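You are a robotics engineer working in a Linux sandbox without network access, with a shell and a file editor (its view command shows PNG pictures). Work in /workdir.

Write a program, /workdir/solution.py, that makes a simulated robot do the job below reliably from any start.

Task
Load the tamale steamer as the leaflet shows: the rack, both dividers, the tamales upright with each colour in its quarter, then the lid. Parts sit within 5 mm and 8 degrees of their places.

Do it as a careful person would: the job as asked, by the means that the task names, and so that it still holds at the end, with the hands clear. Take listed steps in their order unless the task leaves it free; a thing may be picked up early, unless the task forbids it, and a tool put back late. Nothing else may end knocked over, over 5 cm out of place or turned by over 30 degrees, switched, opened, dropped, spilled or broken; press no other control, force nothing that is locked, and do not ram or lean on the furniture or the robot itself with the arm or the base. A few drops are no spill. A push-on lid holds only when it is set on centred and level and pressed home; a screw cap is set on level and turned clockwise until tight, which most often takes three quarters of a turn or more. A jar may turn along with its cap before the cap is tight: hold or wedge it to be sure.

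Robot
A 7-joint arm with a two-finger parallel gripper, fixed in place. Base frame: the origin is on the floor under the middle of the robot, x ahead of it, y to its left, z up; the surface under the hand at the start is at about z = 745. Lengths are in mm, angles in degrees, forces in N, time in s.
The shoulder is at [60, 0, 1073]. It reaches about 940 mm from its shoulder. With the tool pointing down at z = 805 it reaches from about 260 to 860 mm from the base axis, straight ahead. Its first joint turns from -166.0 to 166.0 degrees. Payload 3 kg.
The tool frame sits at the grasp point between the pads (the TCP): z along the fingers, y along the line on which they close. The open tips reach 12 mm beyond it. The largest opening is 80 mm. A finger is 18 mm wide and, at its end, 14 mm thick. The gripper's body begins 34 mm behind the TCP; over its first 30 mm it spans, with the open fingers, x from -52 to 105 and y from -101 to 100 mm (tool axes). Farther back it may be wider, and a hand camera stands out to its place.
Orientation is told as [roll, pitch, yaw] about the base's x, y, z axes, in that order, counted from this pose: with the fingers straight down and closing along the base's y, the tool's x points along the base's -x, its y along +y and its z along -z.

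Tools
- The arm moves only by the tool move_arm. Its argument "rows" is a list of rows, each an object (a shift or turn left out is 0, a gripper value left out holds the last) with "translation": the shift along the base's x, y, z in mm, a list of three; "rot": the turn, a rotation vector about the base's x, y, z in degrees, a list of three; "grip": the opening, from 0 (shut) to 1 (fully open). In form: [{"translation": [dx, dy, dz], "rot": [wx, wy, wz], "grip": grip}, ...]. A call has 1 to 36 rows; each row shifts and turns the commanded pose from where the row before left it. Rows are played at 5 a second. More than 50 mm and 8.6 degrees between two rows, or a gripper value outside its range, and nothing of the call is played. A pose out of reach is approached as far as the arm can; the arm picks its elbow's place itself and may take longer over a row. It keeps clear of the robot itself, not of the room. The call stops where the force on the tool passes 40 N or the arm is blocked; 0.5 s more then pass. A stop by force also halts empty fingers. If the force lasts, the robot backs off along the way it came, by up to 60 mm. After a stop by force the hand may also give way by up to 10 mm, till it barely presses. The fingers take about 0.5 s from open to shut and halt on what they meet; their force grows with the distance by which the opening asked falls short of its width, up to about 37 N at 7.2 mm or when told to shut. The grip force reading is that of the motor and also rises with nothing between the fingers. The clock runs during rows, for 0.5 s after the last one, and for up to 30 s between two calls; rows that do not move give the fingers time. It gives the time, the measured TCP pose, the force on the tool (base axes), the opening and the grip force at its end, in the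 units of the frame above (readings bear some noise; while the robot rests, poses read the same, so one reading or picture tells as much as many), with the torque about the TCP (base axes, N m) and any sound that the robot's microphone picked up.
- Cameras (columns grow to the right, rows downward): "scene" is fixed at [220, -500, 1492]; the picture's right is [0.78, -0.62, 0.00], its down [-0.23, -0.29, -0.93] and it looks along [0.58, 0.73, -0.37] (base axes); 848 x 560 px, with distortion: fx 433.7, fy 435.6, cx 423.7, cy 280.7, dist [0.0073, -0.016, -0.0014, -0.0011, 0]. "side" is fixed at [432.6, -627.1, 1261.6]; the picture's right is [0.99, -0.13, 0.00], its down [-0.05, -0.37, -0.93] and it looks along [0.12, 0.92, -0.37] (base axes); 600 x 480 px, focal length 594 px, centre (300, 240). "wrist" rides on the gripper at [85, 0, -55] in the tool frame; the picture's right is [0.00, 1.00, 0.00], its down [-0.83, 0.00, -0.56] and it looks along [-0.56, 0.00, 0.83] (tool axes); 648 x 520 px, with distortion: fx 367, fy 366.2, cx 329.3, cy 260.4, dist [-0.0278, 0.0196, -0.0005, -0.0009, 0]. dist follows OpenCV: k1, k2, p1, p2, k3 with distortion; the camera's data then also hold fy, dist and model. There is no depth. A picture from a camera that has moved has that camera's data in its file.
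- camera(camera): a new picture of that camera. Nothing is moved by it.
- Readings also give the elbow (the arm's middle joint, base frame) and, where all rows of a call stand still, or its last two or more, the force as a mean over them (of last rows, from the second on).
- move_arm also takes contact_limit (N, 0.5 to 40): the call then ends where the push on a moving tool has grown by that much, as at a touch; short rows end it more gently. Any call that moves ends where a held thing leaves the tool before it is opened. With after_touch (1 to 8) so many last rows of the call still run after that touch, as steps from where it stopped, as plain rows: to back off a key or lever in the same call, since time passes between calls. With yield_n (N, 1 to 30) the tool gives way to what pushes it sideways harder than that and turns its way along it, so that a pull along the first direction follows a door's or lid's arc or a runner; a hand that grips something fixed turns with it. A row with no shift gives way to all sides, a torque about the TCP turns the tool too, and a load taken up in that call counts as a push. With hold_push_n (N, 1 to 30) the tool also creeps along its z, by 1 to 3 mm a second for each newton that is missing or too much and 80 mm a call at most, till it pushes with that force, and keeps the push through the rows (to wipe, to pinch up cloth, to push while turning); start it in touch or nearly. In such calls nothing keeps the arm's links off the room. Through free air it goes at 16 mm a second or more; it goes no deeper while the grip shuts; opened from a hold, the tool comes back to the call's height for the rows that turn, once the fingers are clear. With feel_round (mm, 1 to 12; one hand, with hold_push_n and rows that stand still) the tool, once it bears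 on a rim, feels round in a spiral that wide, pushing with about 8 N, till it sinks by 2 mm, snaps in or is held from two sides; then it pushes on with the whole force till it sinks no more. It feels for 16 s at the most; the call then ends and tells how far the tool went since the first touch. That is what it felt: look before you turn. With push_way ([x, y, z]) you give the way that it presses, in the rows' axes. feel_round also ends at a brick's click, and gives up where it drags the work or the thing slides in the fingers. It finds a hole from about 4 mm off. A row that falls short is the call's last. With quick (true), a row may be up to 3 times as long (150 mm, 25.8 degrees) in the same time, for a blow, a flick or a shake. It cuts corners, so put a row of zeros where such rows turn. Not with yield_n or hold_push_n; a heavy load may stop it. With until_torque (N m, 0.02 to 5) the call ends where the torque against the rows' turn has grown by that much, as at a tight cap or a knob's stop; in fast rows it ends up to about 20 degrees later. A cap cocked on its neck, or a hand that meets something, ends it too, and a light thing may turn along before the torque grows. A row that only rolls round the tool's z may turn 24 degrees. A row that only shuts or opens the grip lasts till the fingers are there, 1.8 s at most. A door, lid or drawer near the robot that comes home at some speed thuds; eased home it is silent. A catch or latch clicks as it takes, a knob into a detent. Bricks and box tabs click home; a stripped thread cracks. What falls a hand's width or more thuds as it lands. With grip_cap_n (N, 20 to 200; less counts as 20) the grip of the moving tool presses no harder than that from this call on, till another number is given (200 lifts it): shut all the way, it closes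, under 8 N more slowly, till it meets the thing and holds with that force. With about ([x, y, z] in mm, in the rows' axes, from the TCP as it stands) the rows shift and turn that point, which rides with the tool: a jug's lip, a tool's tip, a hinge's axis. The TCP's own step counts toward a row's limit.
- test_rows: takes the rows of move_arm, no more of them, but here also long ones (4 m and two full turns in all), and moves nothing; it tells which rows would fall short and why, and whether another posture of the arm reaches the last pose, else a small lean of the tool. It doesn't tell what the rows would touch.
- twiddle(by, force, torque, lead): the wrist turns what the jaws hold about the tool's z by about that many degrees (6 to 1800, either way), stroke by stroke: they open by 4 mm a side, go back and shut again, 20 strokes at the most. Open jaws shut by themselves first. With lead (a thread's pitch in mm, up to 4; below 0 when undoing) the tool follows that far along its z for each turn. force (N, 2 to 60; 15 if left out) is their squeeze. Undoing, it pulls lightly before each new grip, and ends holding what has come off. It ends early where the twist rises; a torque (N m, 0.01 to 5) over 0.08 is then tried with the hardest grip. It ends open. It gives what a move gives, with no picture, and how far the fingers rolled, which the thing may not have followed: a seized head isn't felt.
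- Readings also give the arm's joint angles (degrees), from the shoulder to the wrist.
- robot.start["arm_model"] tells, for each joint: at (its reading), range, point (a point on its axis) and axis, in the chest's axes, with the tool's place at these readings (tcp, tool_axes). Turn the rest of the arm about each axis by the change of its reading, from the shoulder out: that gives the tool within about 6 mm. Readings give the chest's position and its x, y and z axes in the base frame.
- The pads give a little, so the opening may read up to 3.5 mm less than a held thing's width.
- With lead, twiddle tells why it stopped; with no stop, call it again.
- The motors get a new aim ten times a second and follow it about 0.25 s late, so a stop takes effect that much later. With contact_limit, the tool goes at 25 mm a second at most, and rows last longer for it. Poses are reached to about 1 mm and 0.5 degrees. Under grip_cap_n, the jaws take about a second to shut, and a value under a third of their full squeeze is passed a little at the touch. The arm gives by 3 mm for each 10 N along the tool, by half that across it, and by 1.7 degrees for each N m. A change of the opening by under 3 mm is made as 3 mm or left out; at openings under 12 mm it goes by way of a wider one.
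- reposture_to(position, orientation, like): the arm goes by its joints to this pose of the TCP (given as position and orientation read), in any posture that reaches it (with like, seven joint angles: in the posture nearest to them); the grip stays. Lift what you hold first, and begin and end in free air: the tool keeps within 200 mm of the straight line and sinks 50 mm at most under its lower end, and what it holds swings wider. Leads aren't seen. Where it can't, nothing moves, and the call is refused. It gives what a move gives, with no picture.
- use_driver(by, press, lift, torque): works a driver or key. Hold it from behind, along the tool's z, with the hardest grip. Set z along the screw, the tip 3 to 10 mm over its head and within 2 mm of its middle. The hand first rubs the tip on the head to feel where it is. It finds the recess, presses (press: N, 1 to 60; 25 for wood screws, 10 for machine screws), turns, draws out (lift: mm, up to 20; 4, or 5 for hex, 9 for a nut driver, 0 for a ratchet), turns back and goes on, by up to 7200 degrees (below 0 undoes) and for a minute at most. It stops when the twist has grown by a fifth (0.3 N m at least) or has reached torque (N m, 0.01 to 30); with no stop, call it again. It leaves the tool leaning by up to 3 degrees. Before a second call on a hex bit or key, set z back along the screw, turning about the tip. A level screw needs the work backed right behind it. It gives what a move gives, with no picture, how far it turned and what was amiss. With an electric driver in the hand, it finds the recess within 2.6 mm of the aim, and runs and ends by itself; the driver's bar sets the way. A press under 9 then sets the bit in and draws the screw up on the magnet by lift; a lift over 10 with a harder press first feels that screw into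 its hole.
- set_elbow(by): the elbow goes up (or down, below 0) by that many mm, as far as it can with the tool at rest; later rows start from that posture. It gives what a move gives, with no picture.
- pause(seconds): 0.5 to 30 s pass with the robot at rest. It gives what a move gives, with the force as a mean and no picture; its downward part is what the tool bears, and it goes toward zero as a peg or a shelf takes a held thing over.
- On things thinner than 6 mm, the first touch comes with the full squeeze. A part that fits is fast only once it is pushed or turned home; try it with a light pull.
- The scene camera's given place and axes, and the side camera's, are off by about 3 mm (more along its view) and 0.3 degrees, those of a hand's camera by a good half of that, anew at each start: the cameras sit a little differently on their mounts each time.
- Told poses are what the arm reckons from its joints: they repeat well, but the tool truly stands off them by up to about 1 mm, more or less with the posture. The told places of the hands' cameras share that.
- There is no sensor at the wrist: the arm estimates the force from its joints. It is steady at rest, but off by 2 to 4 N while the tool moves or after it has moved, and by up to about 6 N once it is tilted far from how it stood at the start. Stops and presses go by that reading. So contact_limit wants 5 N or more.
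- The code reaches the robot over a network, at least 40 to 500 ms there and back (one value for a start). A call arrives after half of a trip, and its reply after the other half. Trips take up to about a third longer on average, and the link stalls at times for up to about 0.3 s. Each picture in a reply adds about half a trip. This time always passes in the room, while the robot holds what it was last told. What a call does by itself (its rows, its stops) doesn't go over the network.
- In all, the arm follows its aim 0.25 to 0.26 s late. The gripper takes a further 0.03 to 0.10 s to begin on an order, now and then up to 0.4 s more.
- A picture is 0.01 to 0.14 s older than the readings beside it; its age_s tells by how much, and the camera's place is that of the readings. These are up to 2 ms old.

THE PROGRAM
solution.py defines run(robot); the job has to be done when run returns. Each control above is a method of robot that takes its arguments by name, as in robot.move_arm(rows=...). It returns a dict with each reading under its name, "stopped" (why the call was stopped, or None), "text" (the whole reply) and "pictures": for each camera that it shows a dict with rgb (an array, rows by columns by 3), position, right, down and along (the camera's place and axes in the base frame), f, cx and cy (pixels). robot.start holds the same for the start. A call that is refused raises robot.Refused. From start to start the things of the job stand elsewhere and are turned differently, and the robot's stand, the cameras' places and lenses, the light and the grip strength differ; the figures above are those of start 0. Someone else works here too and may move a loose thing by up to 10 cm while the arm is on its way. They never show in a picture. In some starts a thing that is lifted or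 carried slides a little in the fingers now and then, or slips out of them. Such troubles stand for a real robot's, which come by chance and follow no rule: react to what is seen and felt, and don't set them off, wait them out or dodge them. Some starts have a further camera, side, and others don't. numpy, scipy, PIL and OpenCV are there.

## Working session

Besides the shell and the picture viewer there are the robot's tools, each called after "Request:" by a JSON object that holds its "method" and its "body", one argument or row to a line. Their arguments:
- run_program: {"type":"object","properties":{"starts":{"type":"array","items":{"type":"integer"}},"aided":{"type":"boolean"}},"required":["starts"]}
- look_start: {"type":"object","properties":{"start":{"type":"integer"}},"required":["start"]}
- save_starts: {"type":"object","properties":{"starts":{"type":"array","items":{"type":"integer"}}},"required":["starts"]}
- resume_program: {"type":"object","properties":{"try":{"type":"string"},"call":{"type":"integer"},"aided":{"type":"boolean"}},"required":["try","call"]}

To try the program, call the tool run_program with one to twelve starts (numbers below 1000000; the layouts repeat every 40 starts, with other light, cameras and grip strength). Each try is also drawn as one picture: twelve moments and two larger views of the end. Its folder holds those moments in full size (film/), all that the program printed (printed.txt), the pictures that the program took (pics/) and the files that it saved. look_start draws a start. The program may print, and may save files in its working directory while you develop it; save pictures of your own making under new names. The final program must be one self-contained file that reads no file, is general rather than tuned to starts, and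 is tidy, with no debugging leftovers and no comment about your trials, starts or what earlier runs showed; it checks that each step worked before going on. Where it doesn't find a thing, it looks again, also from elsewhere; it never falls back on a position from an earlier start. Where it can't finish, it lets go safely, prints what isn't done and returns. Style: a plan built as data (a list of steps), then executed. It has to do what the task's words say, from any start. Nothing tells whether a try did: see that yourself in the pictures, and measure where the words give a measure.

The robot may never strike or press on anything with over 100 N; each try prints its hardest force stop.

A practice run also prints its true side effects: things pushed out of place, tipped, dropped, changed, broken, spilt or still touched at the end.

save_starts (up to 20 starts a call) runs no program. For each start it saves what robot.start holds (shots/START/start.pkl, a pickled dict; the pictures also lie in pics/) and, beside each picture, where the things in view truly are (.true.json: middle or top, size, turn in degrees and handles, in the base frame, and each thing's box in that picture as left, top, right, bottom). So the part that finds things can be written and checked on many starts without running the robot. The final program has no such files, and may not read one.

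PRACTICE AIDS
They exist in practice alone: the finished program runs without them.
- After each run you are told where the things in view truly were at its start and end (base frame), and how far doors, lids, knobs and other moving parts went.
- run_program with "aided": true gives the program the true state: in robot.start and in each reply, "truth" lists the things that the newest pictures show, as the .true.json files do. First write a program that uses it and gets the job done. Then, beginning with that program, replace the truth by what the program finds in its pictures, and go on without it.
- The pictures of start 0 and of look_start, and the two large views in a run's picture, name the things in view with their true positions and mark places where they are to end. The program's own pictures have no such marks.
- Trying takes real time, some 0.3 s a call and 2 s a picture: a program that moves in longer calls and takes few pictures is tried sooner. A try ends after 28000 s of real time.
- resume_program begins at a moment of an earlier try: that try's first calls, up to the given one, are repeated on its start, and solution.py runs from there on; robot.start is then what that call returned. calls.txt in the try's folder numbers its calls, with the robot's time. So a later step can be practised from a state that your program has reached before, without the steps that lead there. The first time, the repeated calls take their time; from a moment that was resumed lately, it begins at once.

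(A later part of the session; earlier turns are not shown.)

```bash
cd /workdir/dev; grep -v 'world' ../runs/036_start31/log.txt | cut -c1-210 | sed -n '/stand the first yellow/,/stand the second yellow/p' | head -110; cat src/45_things.py
```

```text
[221] == stand the first yellow tamale in
[222] grip yellow tamale load [0. 0. 0.] 1.28 [ 0.  0. 99.] D570 bend43 roll0 tw3
[223]   mv [644.9 301.9 927.4] err [ 0.7 -0.2 -0.6] 0.25 F [ 0.2  0.6 -0.8] gap 80.00 q [ 37  28 -10 101   7  51  -7] D574 bend51 roll0 tw3   
[224] hover yellow tamale [644.3 301.3 804. ] yaw 0.0 tilt 0.0 | true [ 0.3 -0.7  0. ] dyaw 9.0 tilt 0 moved [ 0.1 -0.8  0. ]
[225]   mv [644.4 302.3 927.9] err [-0.5  0.4  0.5] 0.24 F [0.7 0.8 1.2] gap 52.10 q [ 37  28 -10 101   6  51  -7] D573 bend51 roll0 tw3 {'grip': np.float64(52.0)}  
[226]   mv [644.7 301.4 928.1] err [0.4 0.1 0.2] 0.14 F [1.4 1.5 1.2] gap 52.10 q [ 37  28 -10 102   6  51  -7] D573 bend51 roll0 tw3   
[227]   mv [645.1 301.7 888. ] err [0.8 0.4 0. ] 0.14 F [0.9 2.3 0. ] gap 52.10 q [ 36  32 -10 102   7  47  -7] D571 bend47 roll0 tw3   
[228]   mv [644.5 300.7 852.7] err [ 0.2 -0.6 -0.3] 0.14 F [0.9 1.6 0.1] gap 52.10 q [ 36  35  -9 102   8  43  -8] D570 bend43 roll0 tw3 {'contact_limit': 7.0}  
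[229]   mv [644.4 300.9 853. ] err [-0.1  0.2  0.3] 0.10 F [1.2 2.4 0.1] gap 30.60 q [ 36  35  -9 102   8  43  -8] D570 bend43 roll0 tw3 {'grip': 0}  
[230]   mv [643.8 300.7 882.5] err [-0.6 -0.2 -0.5] 0.00 F [ 2.4  1.4 -1.8] gap 30.60 q [ 36  32  -9 102   7  46  -7] D569 bend46 roll0 tw3   
[231] seat 96.00 0.00 room 3.50 D385 bend31 roll0 tw45
[232]   mv [ 441.5  279.1 1010.2] err [-0.1  0.4  0.2] 0.15 F [ 2.1  1.  -0.4] gap 30.60 q [ 39  -8  -2 138  -1  50 -45] D411 bend51 roll0 tw45   
[233] held yellow tamale [441.8 279.8 961.2] yaw 51.2 tilt 0.5 | true [ 0.8  0.8 -0.8] dyaw 8.2 tilt 1 slid [-0.9 -0.1  0. ] [-0.6  0.  -0. ]
[233] pot [463.  335.4 821.5] yaw -44.8 tilt 0.0 | true [ 0.  -0.6  0.5] dyaw 0.2 tilt 0 moved [-0.3  0.7  0. ] q 0.59
[234] seat 96.00 0.00 room 3.50 D383 bend31 roll1 tw44
[235]   mv [ 440.9  277.8 1009.9] err [ 0.  -0.1 -0.3] 0.11 F [ 1.6  1.5 -0.8] gap 30.60 q [ 39  -9  -2 138  -1  50 -44] D408 bend50 roll0 tw45   
[236]   mv [441.  276.9 887.7] err [ 0.1 -1.   1.2] 0.11 F [ 1.1  1.9 -0.8] gap 30.60 q [ 38   5  -2 143   0  31 -45] D382 bend31 roll0 tw45 {'contact_limit': 7.0}  
[237]   mv [440.9 276.9 887.7] err [-0.1  0.   0. ] 0.00 F [ 1.   1.8 -0.1] gap 35.50 q [ 38   5  -2 143   0  31 -45] D382 bend31 roll0 tw45 {'grip': 35.0}  
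[238]   mv [441.1 277.2 932.7] err [0.2 0.3 0. ] 0.00 F [1.1 3.5 0.6] gap 35.50 q [ 38  -1  -2 142  -1  38 -45] D387 bend38 roll0 tw45   
[240]   mv [ 486.4  355.6 1037.8] err [-0.5 -0.5 -0.5] 0.38 F [ 1.1  1.7 -0.7] gap 35.50 q [46 24 -7 89  2 99 -2] D617 bend81 roll0 tw0   
[241]   mv [ 486.4  356.  1038. ] err [0.  0.4 0.2] 0.00 F [ 1.1  1.7 -0.2] gap 80.00 q [46 24 -7 89  2 99 -2] D617 bend81 roll0 tw0 {'grip': 80.0}  
[242] pot [463.6 334.8 821.5] yaw -44.8 tilt 0.0 | true [ 0.6 -1.2  0.5] dyaw 0.2 tilt 0 moved [0.2 0.2 0. ] q 0.74
[242] check yellow tamale [440.  275.2 832.5] yaw 0.0 tilt 0.0 | true [-0.  -2.8  0.5] dyaw -43.0 tilt 0 inpot [ 25.3 -58.9  28.5] 44.8
[242] SETBACK the yellow tamale does not sit in its place
[243]   mv [ 486.8  356.5 1078. ] err [0.4 0.5 0. ] 0.10 F [ 0.   1.6 -0.8] gap 80.00 q [ 46  22  -7  85   2 104  -2] D631 bend76 roll0 tw0   
[245]   mv [ 459.   291.  1061.9] err [-0.3 -0.2  0.2] 0.41 F [ 2.   1.1 -0.2] gap 80.00 q [ 44  11  -8 103   1  97  -1] D568 bend83 roll0 tw-0   
[248]   mv [ 461.6  295.2 1061.6] err [ 0.5  0.3 -0.1] 0.29 F [ 0.4  1.1 -1.4] gap 80.00 q [ 44  12  -8 102   1  97  -1] D570 bend83 roll0 tw-0   
[251]   mv [ 677.5  170.2 1062.7] err [-0.3 -0.3 -0.4] 0.39 F [-0.5  1.6  0.5] gap 80.00 q [ 31  32 -11  75 -18  95 -48] D658 bend76 roll13 tw46   
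[254]   mv [ 478.9  367.6 1063.3] err [0.1 0.1 0.2] 0.08 F [ 2.1  2.4 -2.1] gap 80.00 q [ 49  20  -4  90 -11  98 -24] D613 bend78 roll10 tw23   
[257]   mv [ 279.7  564.5 1063. ] err [-0.2 -0.1 -0.1] 0.08 F [ 0.5  1.7 -0.8] gap 80.00 q [ 64  34   7  69  -4 108   1] D672 bend72 roll0 tw1   
[260]   mv [ 652.1  344.6 1062.8] err [ 0.1 -0.5 -0.3] 0.17 F [ 1.   2.4 -0.6] gap 80.00 q [ 40  29  -3  80 -29  79 -69] D643 bend71 roll16 tw69   
[263]   mv [ 439.   556.6 1063.5] err [0.1 0.4 0.4] 0.29 F [ 2.5  2.4 -0.6] gap 80.00 q [ 60  38   6  65 -28  98 -49] D680 bend76 roll12 tw51   
[266]   mv [ 273.8  373.3 1063. ] err [ 0.1 -0.3 -0.1] 0.05 F [ 2.3  3.1 -1.1] gap 80.00 q [ 56   0   6 118  -4  93  -7] D507 bend84 roll4 tw7   
[269]   mv [ 486.5  162.1 1063. ] err [-0.4 -0.4 -0.1] 0.12 F [ 1.4  1.9 -0.7] gap 80.00 q [ 38  -1  -9 120 -20  86 -35] D496 bend72 roll18 tw36   
[272]   mv [ 699.7   -6.2 1063. ] err [-0.1  0.  -0.1] 0.12 F [ 0.4  2.6 -0.9] gap 80.00 q [ 26  27 -23  86 -18  83 -62] D628 bend73 roll16 tw57   
[275]   mv [ 847.1  155.3 1063. ] err [ 0.4  0.1 -0.1] 0.32 F [ 1.4  0.9 -0.1] gap 80.00 q [  16   35   -4   79  -22   42 -133] D648 bend41 roll12 tw132   
[278]   mv [ 599.5  482.5 1062.5] err [-0.2 -0.1 -0.6] 0.25 F [1.8 1.5 1.2] gap 80.00 q [  31   20   12  104  -27   29 -143] D561 bend27 roll11 tw149   
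[281]   mv [ 266.   717.  1063.4] err [-0.2 -0.3  0.3] 0.10 F [1.1 0.8 0.1] gap 80.00 q [  47   26   30   99  -27   29 -158] D577 bend26 roll3 tw173   
[284]   mv [ 125.6  603.8 1063.6] err [22.6 18.8  0.5] 26.53 F [0.7 1.9 0.1] gap 80.00 q [ 70  26  16  82  -1  95 -10] D640 bend84 roll3 tw14   
[285]   mv [ 103.5  585.4 1063. ] err [ 0.5  0.4 -0.1] 0.05 F [ 1.9  2.  -0.8] gap 80.00 q [ 73  29  13  78   2 104  16] D650 bend75 roll5 tw-13   
[286] relocated yellow tamale NONE
[286] SETBACK the yellow tamale is not in sight
[287]   mv [ 103.5  585.2 1103.2] err [ 0.  -0.2  0.2] 0.10 F [ 2.6  2.2 -0.9] gap 80.00 q [ 73  29  14  72   2 110  17] D664 bend70 roll5 tw-13   
[289]   mv [ 461.5  295.5 1061.4] err [ 0.4  0.6 -0.3] 0.26 F [ 0.9  3.2 -0.6] gap 80.00 q [ 46  12 -11 102   2  97  -2] D570 bend83 roll0 tw-0   
[290] relocated yellow tamale [438.2 277.1 832.5] yaw 0.0 tilt 0.0 | true [-1.8 -0.9  0.5] dyaw -43.0 tilt 0
[292]   mv [ 486.7  356.2 1038.9] err [-0.4 -0.   0.6] 0.13 F [-0.4  1.7 -0.6] gap 80.00 q [47 24 -9 89  2 99 -2] D617 bend81 roll0 tw-0   
[293] pot [463.3 334.9 821.5] yaw -44.8 tilt 0.0 | true [ 0.3 -1.1  0.5] dyaw 0.2 tilt 0 moved [-0.2  0.   0. ] q 0.75
[295]   mv [ 486.7  356.2 1038.7] err [-0.2 -0.1  0.4] 0.11 F [-0.5  1.9 -0.9] gap 80.00 q [47 24 -9 89  3 99 -2] D617 bend81 roll0 tw-0   
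[296] pot [463.3 334.9 821.5] yaw -44.8 tilt 0.0 | true [ 0.3 -1.1  0.5] dyaw 0.2 tilt 0 moved [-0.  0.  0.] q 0.76
[296] check yellow tamale [439.5 275.4 832.5] yaw 0.0 tilt 0.0 | true [-0.5 -2.6  0.5] dyaw -43.0 tilt 0 inpot [ 24.9 -59.   28.5] 44.8
[297] grip yellow tamale load [0. 0. 0.] 21.20 [  0.    0.  103.5] D382 bend31 roll0 tw44
[298]   mv [439.4 275.5 961.1] err [-0.1  0.1  0.1] 0.32 F [2.2 1.6 1.6] gap 80.00 q [ 44  -4  -8 142  -1  43 -43] D392 bend43 roll0 tw44   
[299] hover yellow tamale [440.  277.  832.5] yaw 0.0 tilt 0.0 | true [ 0.  -1.   0.5] dyaw -43.0 tilt 0 moved [0.6 1.6 0. ]
[300]   mv [439.4 275.7 961.1] err [0.  0.2 0. ] 0.00 F [2.1 1.7 1.6] gap 35.10 q [ 44  -4  -8 141  -1  43 -43] D393 bend43 roll0 tw44 {'grip': np.float64(35.0)}  
[301]   mv [440.3 277.  960.9] err [ 0.3  0.  -0.2] 0.22 F [2.3 1.2 1.7] gap 35.10 q [ 44  -4  -8 141  -1  43 -44] D394 bend43 roll0 tw44   
[302]   mv [440.2 276.3 921. ] err [ 0.2 -0.7  0. ] 0.22 F [1.4 1.2 1.5] gap 35.10 q [ 43   1  -7 143   0  36 -44] D386 bend36 roll0 tw44   
[303]   mv [439.8 277.  886. ] err [-0.2  0.   0. ] 0.22 F [1.  0.2 2.5] gap 35.10 q [ 43   6  -7 143   1  31 -45] D382 bend31 roll0 tw44 {'contact_limit': 7.0}  
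[304]   mv [440.  276.8 886.2] err [ 0.2 -0.2  0.2] 0.45 F [1.  1.6 2.2] gap 27.70 q [ 43   6  -7 143   2  32 -45] D384 bend32 roll0 tw44 {'grip': 0}  
[305]   mv [440.4 276.3 916.2] err [ 0.4 -0.5  0. ] 0.00 F [ 1.3  2.2 -0.5] gap 27.70 q [ 43   2  -7 142   0  36 -45] D387 bend36 roll0 tw44   
[306] seat 48.00 0.00 room 3.61 D385 bend31 roll0 tw47
[307]   mv [ 441.6  279.1 1014.5] err [-0.   0.2  0. ] 0.20 F [1. 2. 0.] gap 27.70 q [ 42  -9  -6 138  -1  51 -46] D413 bend51 roll0 tw47   
[308] held yellow tamale [442.2 279.7 961. ] yaw 3.1 tilt 0.3 | true [ 0.2 -0.3  1. ] dyaw -41.9 tilt 0 slid [-0.7 -0.4  0. ] [ 0.2  0.  -0. ]
[308] pot [463.1 335.3 821.5] yaw -44.8 tilt 0.0 | true [ 0.1 -0.7  0.5] dyaw 0.2 tilt 0 moved [-0.2  0.4  0. ] q 0.58
[309] seat 45.00 0.00 room 3.78 D385 bend31 roll0 tw44
[310]   mv [ 441.6  278.7 1014.7] err [0.4 0.5 0.2] 0.28 F [ 0.3  1.5 -0.1] gap 27.70 q [ 42  -9  -6 138  -1  51 -44] D412 bend51 roll0 tw44   
[311]   mv [441.1 278.8 887.1] err [-0.1  0.6  0.8] 0.28 F [1.8 1.6 0.2] gap 27.70 q [ 41   6  -5 143   1  31 -45] D384 bend31 roll0 tw44 {'contact_limit': 7.0}  
[312]   mv [441.1 278.8 887.1] err [0. 0. 0.] 0.00 F [1.9 1.6 1. ] gap 34.80 q [ 41   6  -5 143   1  31 -45] D384 bend31 roll0 tw44 {'grip': 35.0}  
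[313]   mv [441.  278.4 932. ] err [-0.1 -0.4 -0.1] 0.00 F [0.9 2.1 1.5] gap 34.80 q [ 41   0  -5 142   0  38 -44] D389 bend38 roll0 tw44   
[315]   mv [ 487.4  356.3 1038.9] err [0.5 0.  0.6] 0.21 F [ 0.6  2.  -0.4] gap 34.80 q [ 48  24 -10  89   3  99  -2] D618 bend81 roll0 tw-0   
[316]   mv [ 487.3  356.3 1038.6] err [-0.1  0.  -0.3] 0.00 F [ 0.9  2.1 -0.5] gap 80.00 q [ 48  24 -10  89   3  99  -2] D617 bend81 roll0 tw-0 {'grip': 80.0}  
[317] pot [463.3 335.  821.5] yaw -44.8 tilt 0.0 | true [ 0.3 -1.   0.5] dyaw 0.2 tilt 0 moved [-0.1  0.2  0. ] q 0.77
[317] check yellow tamale [440.6 278.3 832.5] yaw 0.0 tilt 0.0 | true [-0.4 -1.7  0.5] dyaw -43.0 tilt 0 inpot [ 23.9 -56.2  28.5] 44.8
[317] == stand the second yellow tamale in
# ---------------------------------------------------------------- the loose parts

@dataclass
class Grip:
    """A tool pose in the part's frame, and what taking the part like this is good for."""
    tool: Pose
    cost: float = 0.0
    use: str = "load"  # or "stand" or "lay", to set a tamale down for a better grip
    give: Pose = Pose()  # how the part turns, in its own frame, as the fingers shut on it

    def on(self, pose):
        """The tool's pose for a part at this pose."""
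        return pose @ self.give @ self.tool

    def opening(self, part):
        return part.opening + 0.55 * np.linalg.norm(turn_of(self.give.R))


def grip_at(place, spin, slant=0.0):
    """A positive slant lifts the side with the hand camera."""
    return Pose(place, about_z(spin) @ turn([0, slant, 0]) @ DOWN)


def turn_about(point, vector):
    return Pose(point - turn(vector) @ point, turn(vector))


class Part:
    """A loose part. Each kind tells its room (solids, skin), its grips, and how it is seen.

    `pose` is None while it is not known, and `seat` is its place in the pot's frame. `widths` are
    the finger gaps that hold it, and `opening` is the gap with which to approach and leave it."""

    def __init__(self, name, seat=None):
        self.name, self.seat, self.pose, self.board = name, seat, None, None
        self.loaded = self.underway = False
        self.insertions = self.misses = 0

    def outlook(self, tool):
        """The tool pose from behind which the part shows well before it is gripped."""
        return tool

    def find_again(self, view, near, pot):
        """The pose of a part that has been moved or dropped near a place, or None."""
        return self.refit(view, near) or self.find([view], near, (130, 130))

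    def sits(self, pose):
        """Whether a pose in the pot's frame is good enough. The margin shrinks as corrections fail."""
        return apart(pose.p, self.seat.p) < min(3.3 + 0.4 * self.misses, 4.8)


class Rack(Part):
    widths, opening = (18, 24), 42
    skin = np.r_[circle(RACK_RADIUS, 0, 24), circle(RACK_RADIUS, RACK_DECK, 24), circle(15, RACK_HEIGHT, 4)]

    def solids(self):
        return [drum(self.pose, RACK_RADIUS, RACK_DECK), Solid(self.pose, (-11, -11, 0), (11, 11, RACK_HEIGHT))]

    def grips(self):
        yield [Grip(grip_at((RACK_HEIGHT + 3) * UP, spin)) for spin in range(0, 360, 90)]

    def find(self, views, near, reach):
        return find_rack(views, near, reach)

    def find_again(self, view, near, pot):
        return super().find_again(view, near, pot) or find_perched_rack(view, near)

    def refit(self, view, guess):
        pose = fit_rack(view, guess)
        return pose and pose @ Pose(R=about_z(90 * round(wrap(guess.yaw - pose.yaw) / 90)))

    def refit_held(self, view, guess, tool, narrowing):
        return self.refit(view, guess)

    def sits(self, pose):
        """The dividers centre and turn the rack, so it only has to stand on the floor."""
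        return pose.tilt < 3 and abs(pose.p[2] - self.seat.p[2]) < 4


class Divider(Part):
    widths, opening = (0.6, 4), 22
    skin = box_skin((-DIVIDER_HALF, -1, 0), (DIVIDER_HALF, 1, DIVIDER_HEIGHT), 15)

    def __init__(self, name, holder, offsets):
        super().__init__(name)
        self.holder, self.offsets = Pose(holder), offsets

    def solids(self):
        return [Solid(self.pose, (-DIVIDER_HALF, -1, 0), (DIVIDER_HALF, 1, DIVIDER_HEIGHT))]

    def grips(self):
        """Near the middle, where its weight cannot swivel it, and no deeper than the pot's rim will let the hand go.

        Its nearer end is best under the camera. One that stands far off is also leant in its holder."""
        def grip(offset, spin, slant, lean):
            tool = grip_at((offset, 0, 0), spin, slant)
            tool.p[2] = max(DIVIDER_HEIGHT - 9, POT_HEIGHT + 3 - DECK - tool(PALM)[:, 2].min())
            end_hidden = offset * tool.R[0, 0] < 0
            cost = offset ** 2 / 150 + abs(slant) / 3 + lean ** 2 / 2 + 5 * end_hidden
            return Grip(tool, cost, give=turn_about(30 * UP, [lean, 0, 0]))

        offsets = [side * offset for offset in self.offsets for side in (1, -1)]
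        for leans in ((0,), (2, -2, 3.5, -3.5, 5, -5, 7, -7)):
            yield [grip(*choice) for choice in itertools.product(offsets, (0, 180), (0, 7, -7, 14, -14, 20), leans)]

    def outlook(self, tool):
        side = -np.sign(self.pose.R[2, 1]) if self.pose.tilt > 8 else 1
        return Pose(self.pose((0, -45 * side, DIVIDER_HEIGHT)) + 25 * tool.R[:, 0], tool.R)

    def find(self, views, near, reach):
        near = Pose(near.p, about_z(near.yaw))
        return (find_divider(views, near, (15, 30), range(-9, 10, 3), range(-44, 45, 4))
                or find_divider(views, near, reach, range(-90, 90, 4)))

    def refit(self, view, guess):
        """A lean shows only from the side; a slight one is left out, keeping the top edge's place."""
        lean = 1.5 if abs(guess.inverse(view.camera.p)[1]) > 30 else 0
        pose = best_fit(divider_shape, [view], [guess], (2, 2, 0, lean, 0, 1), 0.35, frame=about_z(guess.yaw))
        if pose and pose.tilt < 2:
            upright = Pose(np.r_[pose(DIVIDER_HEIGHT * UP)[:2], pose.p[2]], about_z(pose.yaw))
            return fit(divider_shape, [view], upright, (1, 1, 0, 0, 0, 0.5), (2, 0.7))
        return pose

    def refit_held(self, view, guess, tool, narrowing):
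        """The camera sees a held divider edge on, and its lower corner only if that is near the fingers."""
        side = np.sign(guess.R[:, 0] @ tool.R[:, 0])
        if side * guess.inverse(tool.p)[0] < 8:
            return guess
        return guess @ Pose((side * divider_overhang(view, guess @ Pose(R=about_z(90 - 90 * side))), 0, 0))

    def sits(self, pose):
        """The top edge has some play in the rack's slot."""
        return apart(pose(DIVIDER_HEIGHT * UP), self.seat.p) < 6 and pose.tilt < 4 and abs(wrap(pose.yaw - self.seat.yaw, 180)) < 3.5


class Tamale(Part):
    widths = (23, 40)
    skin = np.concatenate([circle(radius, height, 16) for height, radius in TAMALE_PROFILE])
    tight_opening = 35.0  # between its neighbours in the pot

    def __init__(self, colour):
        super().__init__(colour + " tamale")
        self.colour, self.shape = colour, tamale_shape(colour)

    @property
    def opening(self):
        return self.tight_opening if self.loaded else 52

    def solids(self):
        return [Solid(self.pose, profile=TAMALE_PROFILE)]

    def grips(self, pose=None):
        pose = pose or self.pose
        if self.loaded:
            yield [Grip(grip_at((TAMALE_HEIGHT + 3.5) * UP + aside * direction(spin), spin), abs(aside) / 2)
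                   for spin in range(0, 360, 5) for aside in (0, 2, -2, 4, -4)]
        elif pose.tilt < 45:
            spins = range(0, 360, 15)
            yield [Grip(grip_at((TAMALE_HEIGHT - 1) * UP, spin)) for spin in spins]
            for height, short, cost, slants in ((80, 0, 20, (0, 15, 25, 35, 45)), (91, 4, 30, (35, 45, 55))):
                yield [Grip(grip_at(height * UP, spin, side * slant) @ Pose(-short * UP), cost + slant / 10, "stand")
                       for spin in spins for slant in slants for side in (1, -1)]
        else:
            def grip(use, cost, height, slant, side, roll=0, skew=0):
                spin, lift = heading(pose.R[2]) + roll, (2.5 + 0.35 * abs(roll)) * bool(roll)
                tool = grip_at(height * UP + lift * direction(spin), spin + 90 - 90 * side, side * slant)
                return Grip(tool, cost + abs(roll) / 2 + abs(skew) / 3, use, turn_about(tool.p, skew * pose.R[2]))

            yield [grip("stand", slant / 10, 78, slant, side) for side in (1, -1) for slant in (45, 55)]
            for cost, heights, skews in ((10, (50, 64, 78), (0,)), (40, (25, 50, 78), (0, 20, -20, 38, -38))):
                choices = itertools.product(heights, range(45, 136, 15), (1, -1), (0, 9, -9, 18, -18), skews)
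                yield [grip("lay", cost + abs(height - 50) / 6 + abs(slant - 90) / 10, height, slant, *rest)
                       for height, slant, *rest in choices]

    def refit(self, view, guess):
        if self.loaded:
            cap = cap_shape(self.colour)
            pose = best_fit(cap, [view], search(cap, [view], guess, (12, 12), 2, blur=2), (1.5, 1.5, 0, 0, 0, 0), 0.35, blurs=(2, 0.7))
            return pose if pose and agreement(cap, [view], pose, self.colour) > 0.7 else None
        if guess.tilt < 45:
            tries = [(grounded(view, self.board, Pose(guess.p), guess(TAMALE_HEIGHT * UP)), (2.5, 2.5, 0, 0, 0, 0), 0.5)]
        else:
            level = lying(middle_of(guess), heading(guess.axis))
            tries = [(grounded(view, self.board, level, middle_of(level), TAMALE_RADIUS), (3, 3, 0, 0, 0, 3), 0.65),
                     ([guess], (3, 3, 3, 3, 3, 3), 0.6)]
        for guesses, spread, least in tries:
            pose = best_fit(self.shape, [view], guesses, spread, 0.3)
            if pose and tamale_quality(view, self.colour, pose) > least:
                return Pose(pose.p, swing(UP, pose.axis))
        return None

    def refit_held(self, view, guess, tool, narrowing):
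        """The top tapers, so the finger gap tells a small slide better than the picture does."""
        guess = guess @ Pose(-narrowing / 0.58 * UP)
        pose = fit(self.shape, [view], guess, (5, 0.6, 5, 0.6, 6, 0), (8, 4, 2, 0.7), tool.R)
        if tamale_quality(view, self.colour, pose) < 0.55:
            return None
        _, _, slide, _, tip, _ = (tool.inverse @ guess).change_to(tool.inverse @ pose)
        if abs(slide) < 3.5 and abs(tip) < 3:
            return fit(self.shape, [view], guess, (2, 0.6, 0, 0.6, 0, 0), (8, 4, 2, 0.7), tool.R)
        return pose


class Lid(Part):
    widths, opening = (24, 35), 52
    skin = np.r_[circle(LID_RADIUS, 0, 24), circle(KNOB_RADIUS, LID_HEIGHT, 6)]

    def solids(self):
        return [Solid(self.pose, profile=((0, LID_RADIUS), (9, LID_RADIUS), (22, 20))), drum(self.pose, KNOB_RADIUS, LID_HEIGHT)]

    def grips(self):
        for slants in ((0,), (10, -10, 20, -20, 30)):
            yield [Grip(grip_at(43 * UP, spin, slant), abs(slant) / 5) for spin in range(0, 360, 15) for slant in slants]

    def find(self, views, near, reach):
        return find_lid(views, near, reach)

    def find_again(self, view, near, pot):
        return super().find_again(view, near, pot) or find_leaning_lid(view, pot)

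    def refit(self, view, guess):
        pose = fit_lid([view], [guess], (3, 3, 2, 1, 1, 0), 0.5)
        if pose and pose.p[2] < BOARD_TOP + 7 and pose.tilt < 3.5:
            level = grounded(view, self.board, Pose(pose.p), pose.p)
            return best_fit(lid_shape, [view], level, (1, 1, 0, 0, 0, 0), 0.5, blurs=(2, 0.7)) or pose
        return pose

    def refit_held(self, view, guess, tool, narrowing):
        return best_fit(lid_shape, [view], [guess], (1.5, 0.7, 2, 1, 2, 0), 0.3, blurs=(8, 4, 2, 0.7), frame=tool.R)

    def sits(self, pose):
        return super().sits(pose) and pose.tilt < 1.8 and abs(pose.p[2] - self.seat.p[2]) < 4
```

```bash
cd /workdir/dev; cat slips.py | head -40; grep -l 'divider slipped' ../runs/*/log.txt | while read f; do echo "$f: $(grep -B1 'divider slipped' $f | head -1 | cut -c1-80) | $(grep -A12 'divider slipped' $f | grep 'relocated' | head -1 | cut -c1-170)"; done; ls ../runs | wc -l; cat src/30_parts.py | head -50
```

```text
import glob,re,numpy as np
n=0;picks=0;runs=0;with_=0
for f in sorted(glob.glob('/workdir/runs/0[12]*_start*/log.txt')):
    if int(f.split('/')[3][:3])<15: continue
    L=open(f).read().split('\n'); g=None; runs+=1; k=0
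    for i,l in enumerate(L):
        m=re.search(r'mv \[([^\]]*)\]',l)
        if m and "{'grip': 0}" in l: g=np.array(m[1].split(),float); picks+=1; moves=0
        elif m and g is not None: moves+=1
        if 'held thing left' in l or ('slipped out' in l and 'held thing left' not in L[i-1]):
            m=m or re.search(r'mv \[([^\]]*)\]',L[i-1]); p=np.array(m[1].split(),float); n+=1;k+=1
            nxt=[x for x in L[i:i+40] if 'relocated' in x][:1]
            print(f.split('/')[3],'move',moves,'up %.0f side %.0f'%(p[2]-g[2],np.hypot(*(p-g)[:2])),'|',nxt and nxt[0].split('relocated')[1].split('|')[0])
    with_+=k>0
print(n,picks,runs,with_)
../runs/015_start21/log.txt: [30]   mv [244.2 589.2 883.8] err [ 0.3 -0.4  3.8] 0.20 F [-1.1  0.3 -0.4] gap 0 | 
../runs/016_start10/log.txt: [68]   mv [418.4 697.6 894.4] err [-184.6  290.6  -97.6] 0.36 F [-2.  -2.2  2.1] | [88] relocated lower divider [425.9 692.6 799. ] yaw -43.2 tilt 0.0 | true [-10.1 -27.4  -9. ] dyaw 1.8 tilt 40
../runs/022_start30/log.txt: [55]   mv [640.5 194.8 865.1] err [-0.4 -0.2  0.2] 0.00 F [-1.7  0.8 -0.3] gap 0 | [60] relocated lower divider [633.5 198.7 799. ] yaw -90.7 tilt 0.0 | true [-2.5  3.7  0. ] dyaw -0.7 tilt 6
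../runs/022_start34/log.txt: [78]   mv [437.  678.3 991.3] err [-117.7  319.9   -0.7] 89.20 F [1.2 0.8 1. ] g | [83] relocated upper divider [426.1 696.1 799. ] yaw -45.7 tilt 0.0 | true [-0.9  4.1  0. ] dyaw 0.3 tilt 2
../runs/023_start42/log.txt: [79]   mv [380.7 738.6 867.7] err [ 0.6 -0.2 -0.2] 0.14 F [-0.1 -0.8 -1.4] gap 0 | [84] relocated upper divider [351.3 772.5 799. ] yaw -45.1 tilt 0.0 | true [-1.7  5.5  0. ] dyaw -0.1 tilt 2
../runs/023_start44/log.txt: [58]   mv [419.6 624.3 924.9] err [-185.1  289.3  -67.1] 0.02 F [ 0.1 -1.1  0.6] | [63] relocated lower divider [445.6 641.3 786. ] yaw -45.1 tilt 44.6 | true [  5.6  -3.7 -22. ] dyaw -0.1 tilt 40
../runs/028_start73/log.txt: [81]   mv [401.  646.2 865.3] err [-0.1  0.4  0.7] 0.00 F [-1.4  0.8 -3.3] gap 0 | [86] relocated upper divider [384.5 652.9 799. ] yaw -45.2 tilt 0.0 | true [-5.5  1.9  0. ] dyaw -0.2 tilt 6
../runs/032_start7/log.txt: [103]   mv [660.6 161.9 992.3] err [ 44.5 201.5   0.3] 0.57 F [0.5 0.3 0.7] gap  | [108] relocated lower divider [705.7 185.5 771.8] yaw -81.3 tilt 44.0 | true [  8.7 -13.5   1.8] dyaw -2.3 tilt 88
../runs/034_start2/log.txt: [60]   mv [316.4 731.7 929.4] err [-183.7  290.8  -62.6] 0.30 F [-1.5 -0.5 -0.3] | [65] relocated lower divider [334.5 744.7 789.9] yaw -44.9 tilt 40.6 | true [52.5 50.7 22.9] dyaw 0.1 tilt 105
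../runs/036_start8/log.txt: [57]   mv [276.9 553.6 930.9] err [-184.   289.5  -61.1] 0.22 F [-2.6 -0.7 -2.8] | [62] relocated lower divider [259.1 557.1 799. ] yaw -43.1 tilt 0.0 | true [15.1 39.1 33. ] dyaw 1.9 tilt 105
204
# ---------------------------------------------------------------- the parts

BOARD_HALF, BOARD_THICK = (430.0, 150.0), 9.0
TABLE_TOP = 745.0
BOARD_TOP = TABLE_TOP + BOARD_THICK
POT_INSIDE, POT_OUTSIDE, POT_HEIGHT, POT_FLOOR = 89.0, 93.2, 135.0, 4.0
RACK_RADIUS, RACK_DECK, RACK_HEIGHT = 84.5, 24.5, 72.0
DIVIDER_HALF, DIVIDER_HEIGHT = 83.0, 90.0
TAMALE_HEIGHT, TAMALE_RADIUS = 100.0, 19.0
COLOURS = ("green", "red", "pink", "yellow")
TAMALE_PROFILE = ((0, 16.4), (8, 18.1), (22, 19.0), (62, 19.0), (78, 17.8), (98, 14.4))
LID_RADIUS, LID_HEIGHT, KNOB_RADIUS = 94.9, 47.0, 16.0
LEAFLET_HALF, LEAFLET_DEPTH, LEAFLET_HEIGHT = 210.0, 153.0, 265.0
DECK = POT_FLOOR + RACK_DECK
HOLES = np.concatenate([circle(radius, RACK_DECK, count, 45 + 180 / count)
                        for radius, count in ((28.55, 12), (43.7, 20), (58.87, 28), (73.95, 36))])


def lattice(xs, ys, zs):
    return np.array(list(itertools.product(xs, ys, zs)), float)


def board_shape(eye):
    a, b = BOARD_HALF
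    inside = lattice(np.linspace(15 - a, a - 15, 24), np.linspace(15 - b, b - 15, 8), [0])
    around = polyline([(-a - 20, -b - 20, 0), (a + 20, -b - 20, 0), (a + 20, b + 20, 0),
                       (-a - 20, b + 20, 0), (-a - 20, -b - 20, 0)], 35).points
    return [Patch("blue", inside), Patch("blue", around, -1)]


def board_outline(eye):
    a, b = BOARD_HALF
    return board_shape(eye) + [polyline([(-a, -b, 0), (a, -b, 0), (a, b, 0), (-a, b, 0), (-a, -b, 0)], 15)]


def rim_shape(eye):
    return [arc(POT_OUTSIDE, POT_HEIGHT + 0.5, 72), arc(POT_INSIDE, POT_HEIGHT, 72)]


def pot_shape(eye):
    """The handles lie on the pot's y axis."""
    features = rim_shape(eye)
    for side, tube in itertools.product((1, -1), (3.8, -3.8)):
        features += [polyline([(x, side * (121 + tube), 112) for x in (-18, 18)], 5)]
        features += [polyline([(s * (29.5 + tube), side * 98, 112), (s * (27 + tube), side * 112, 112)], 3)
                     for s in (1, -1)]
    return features


def rack_shape(eye):
```

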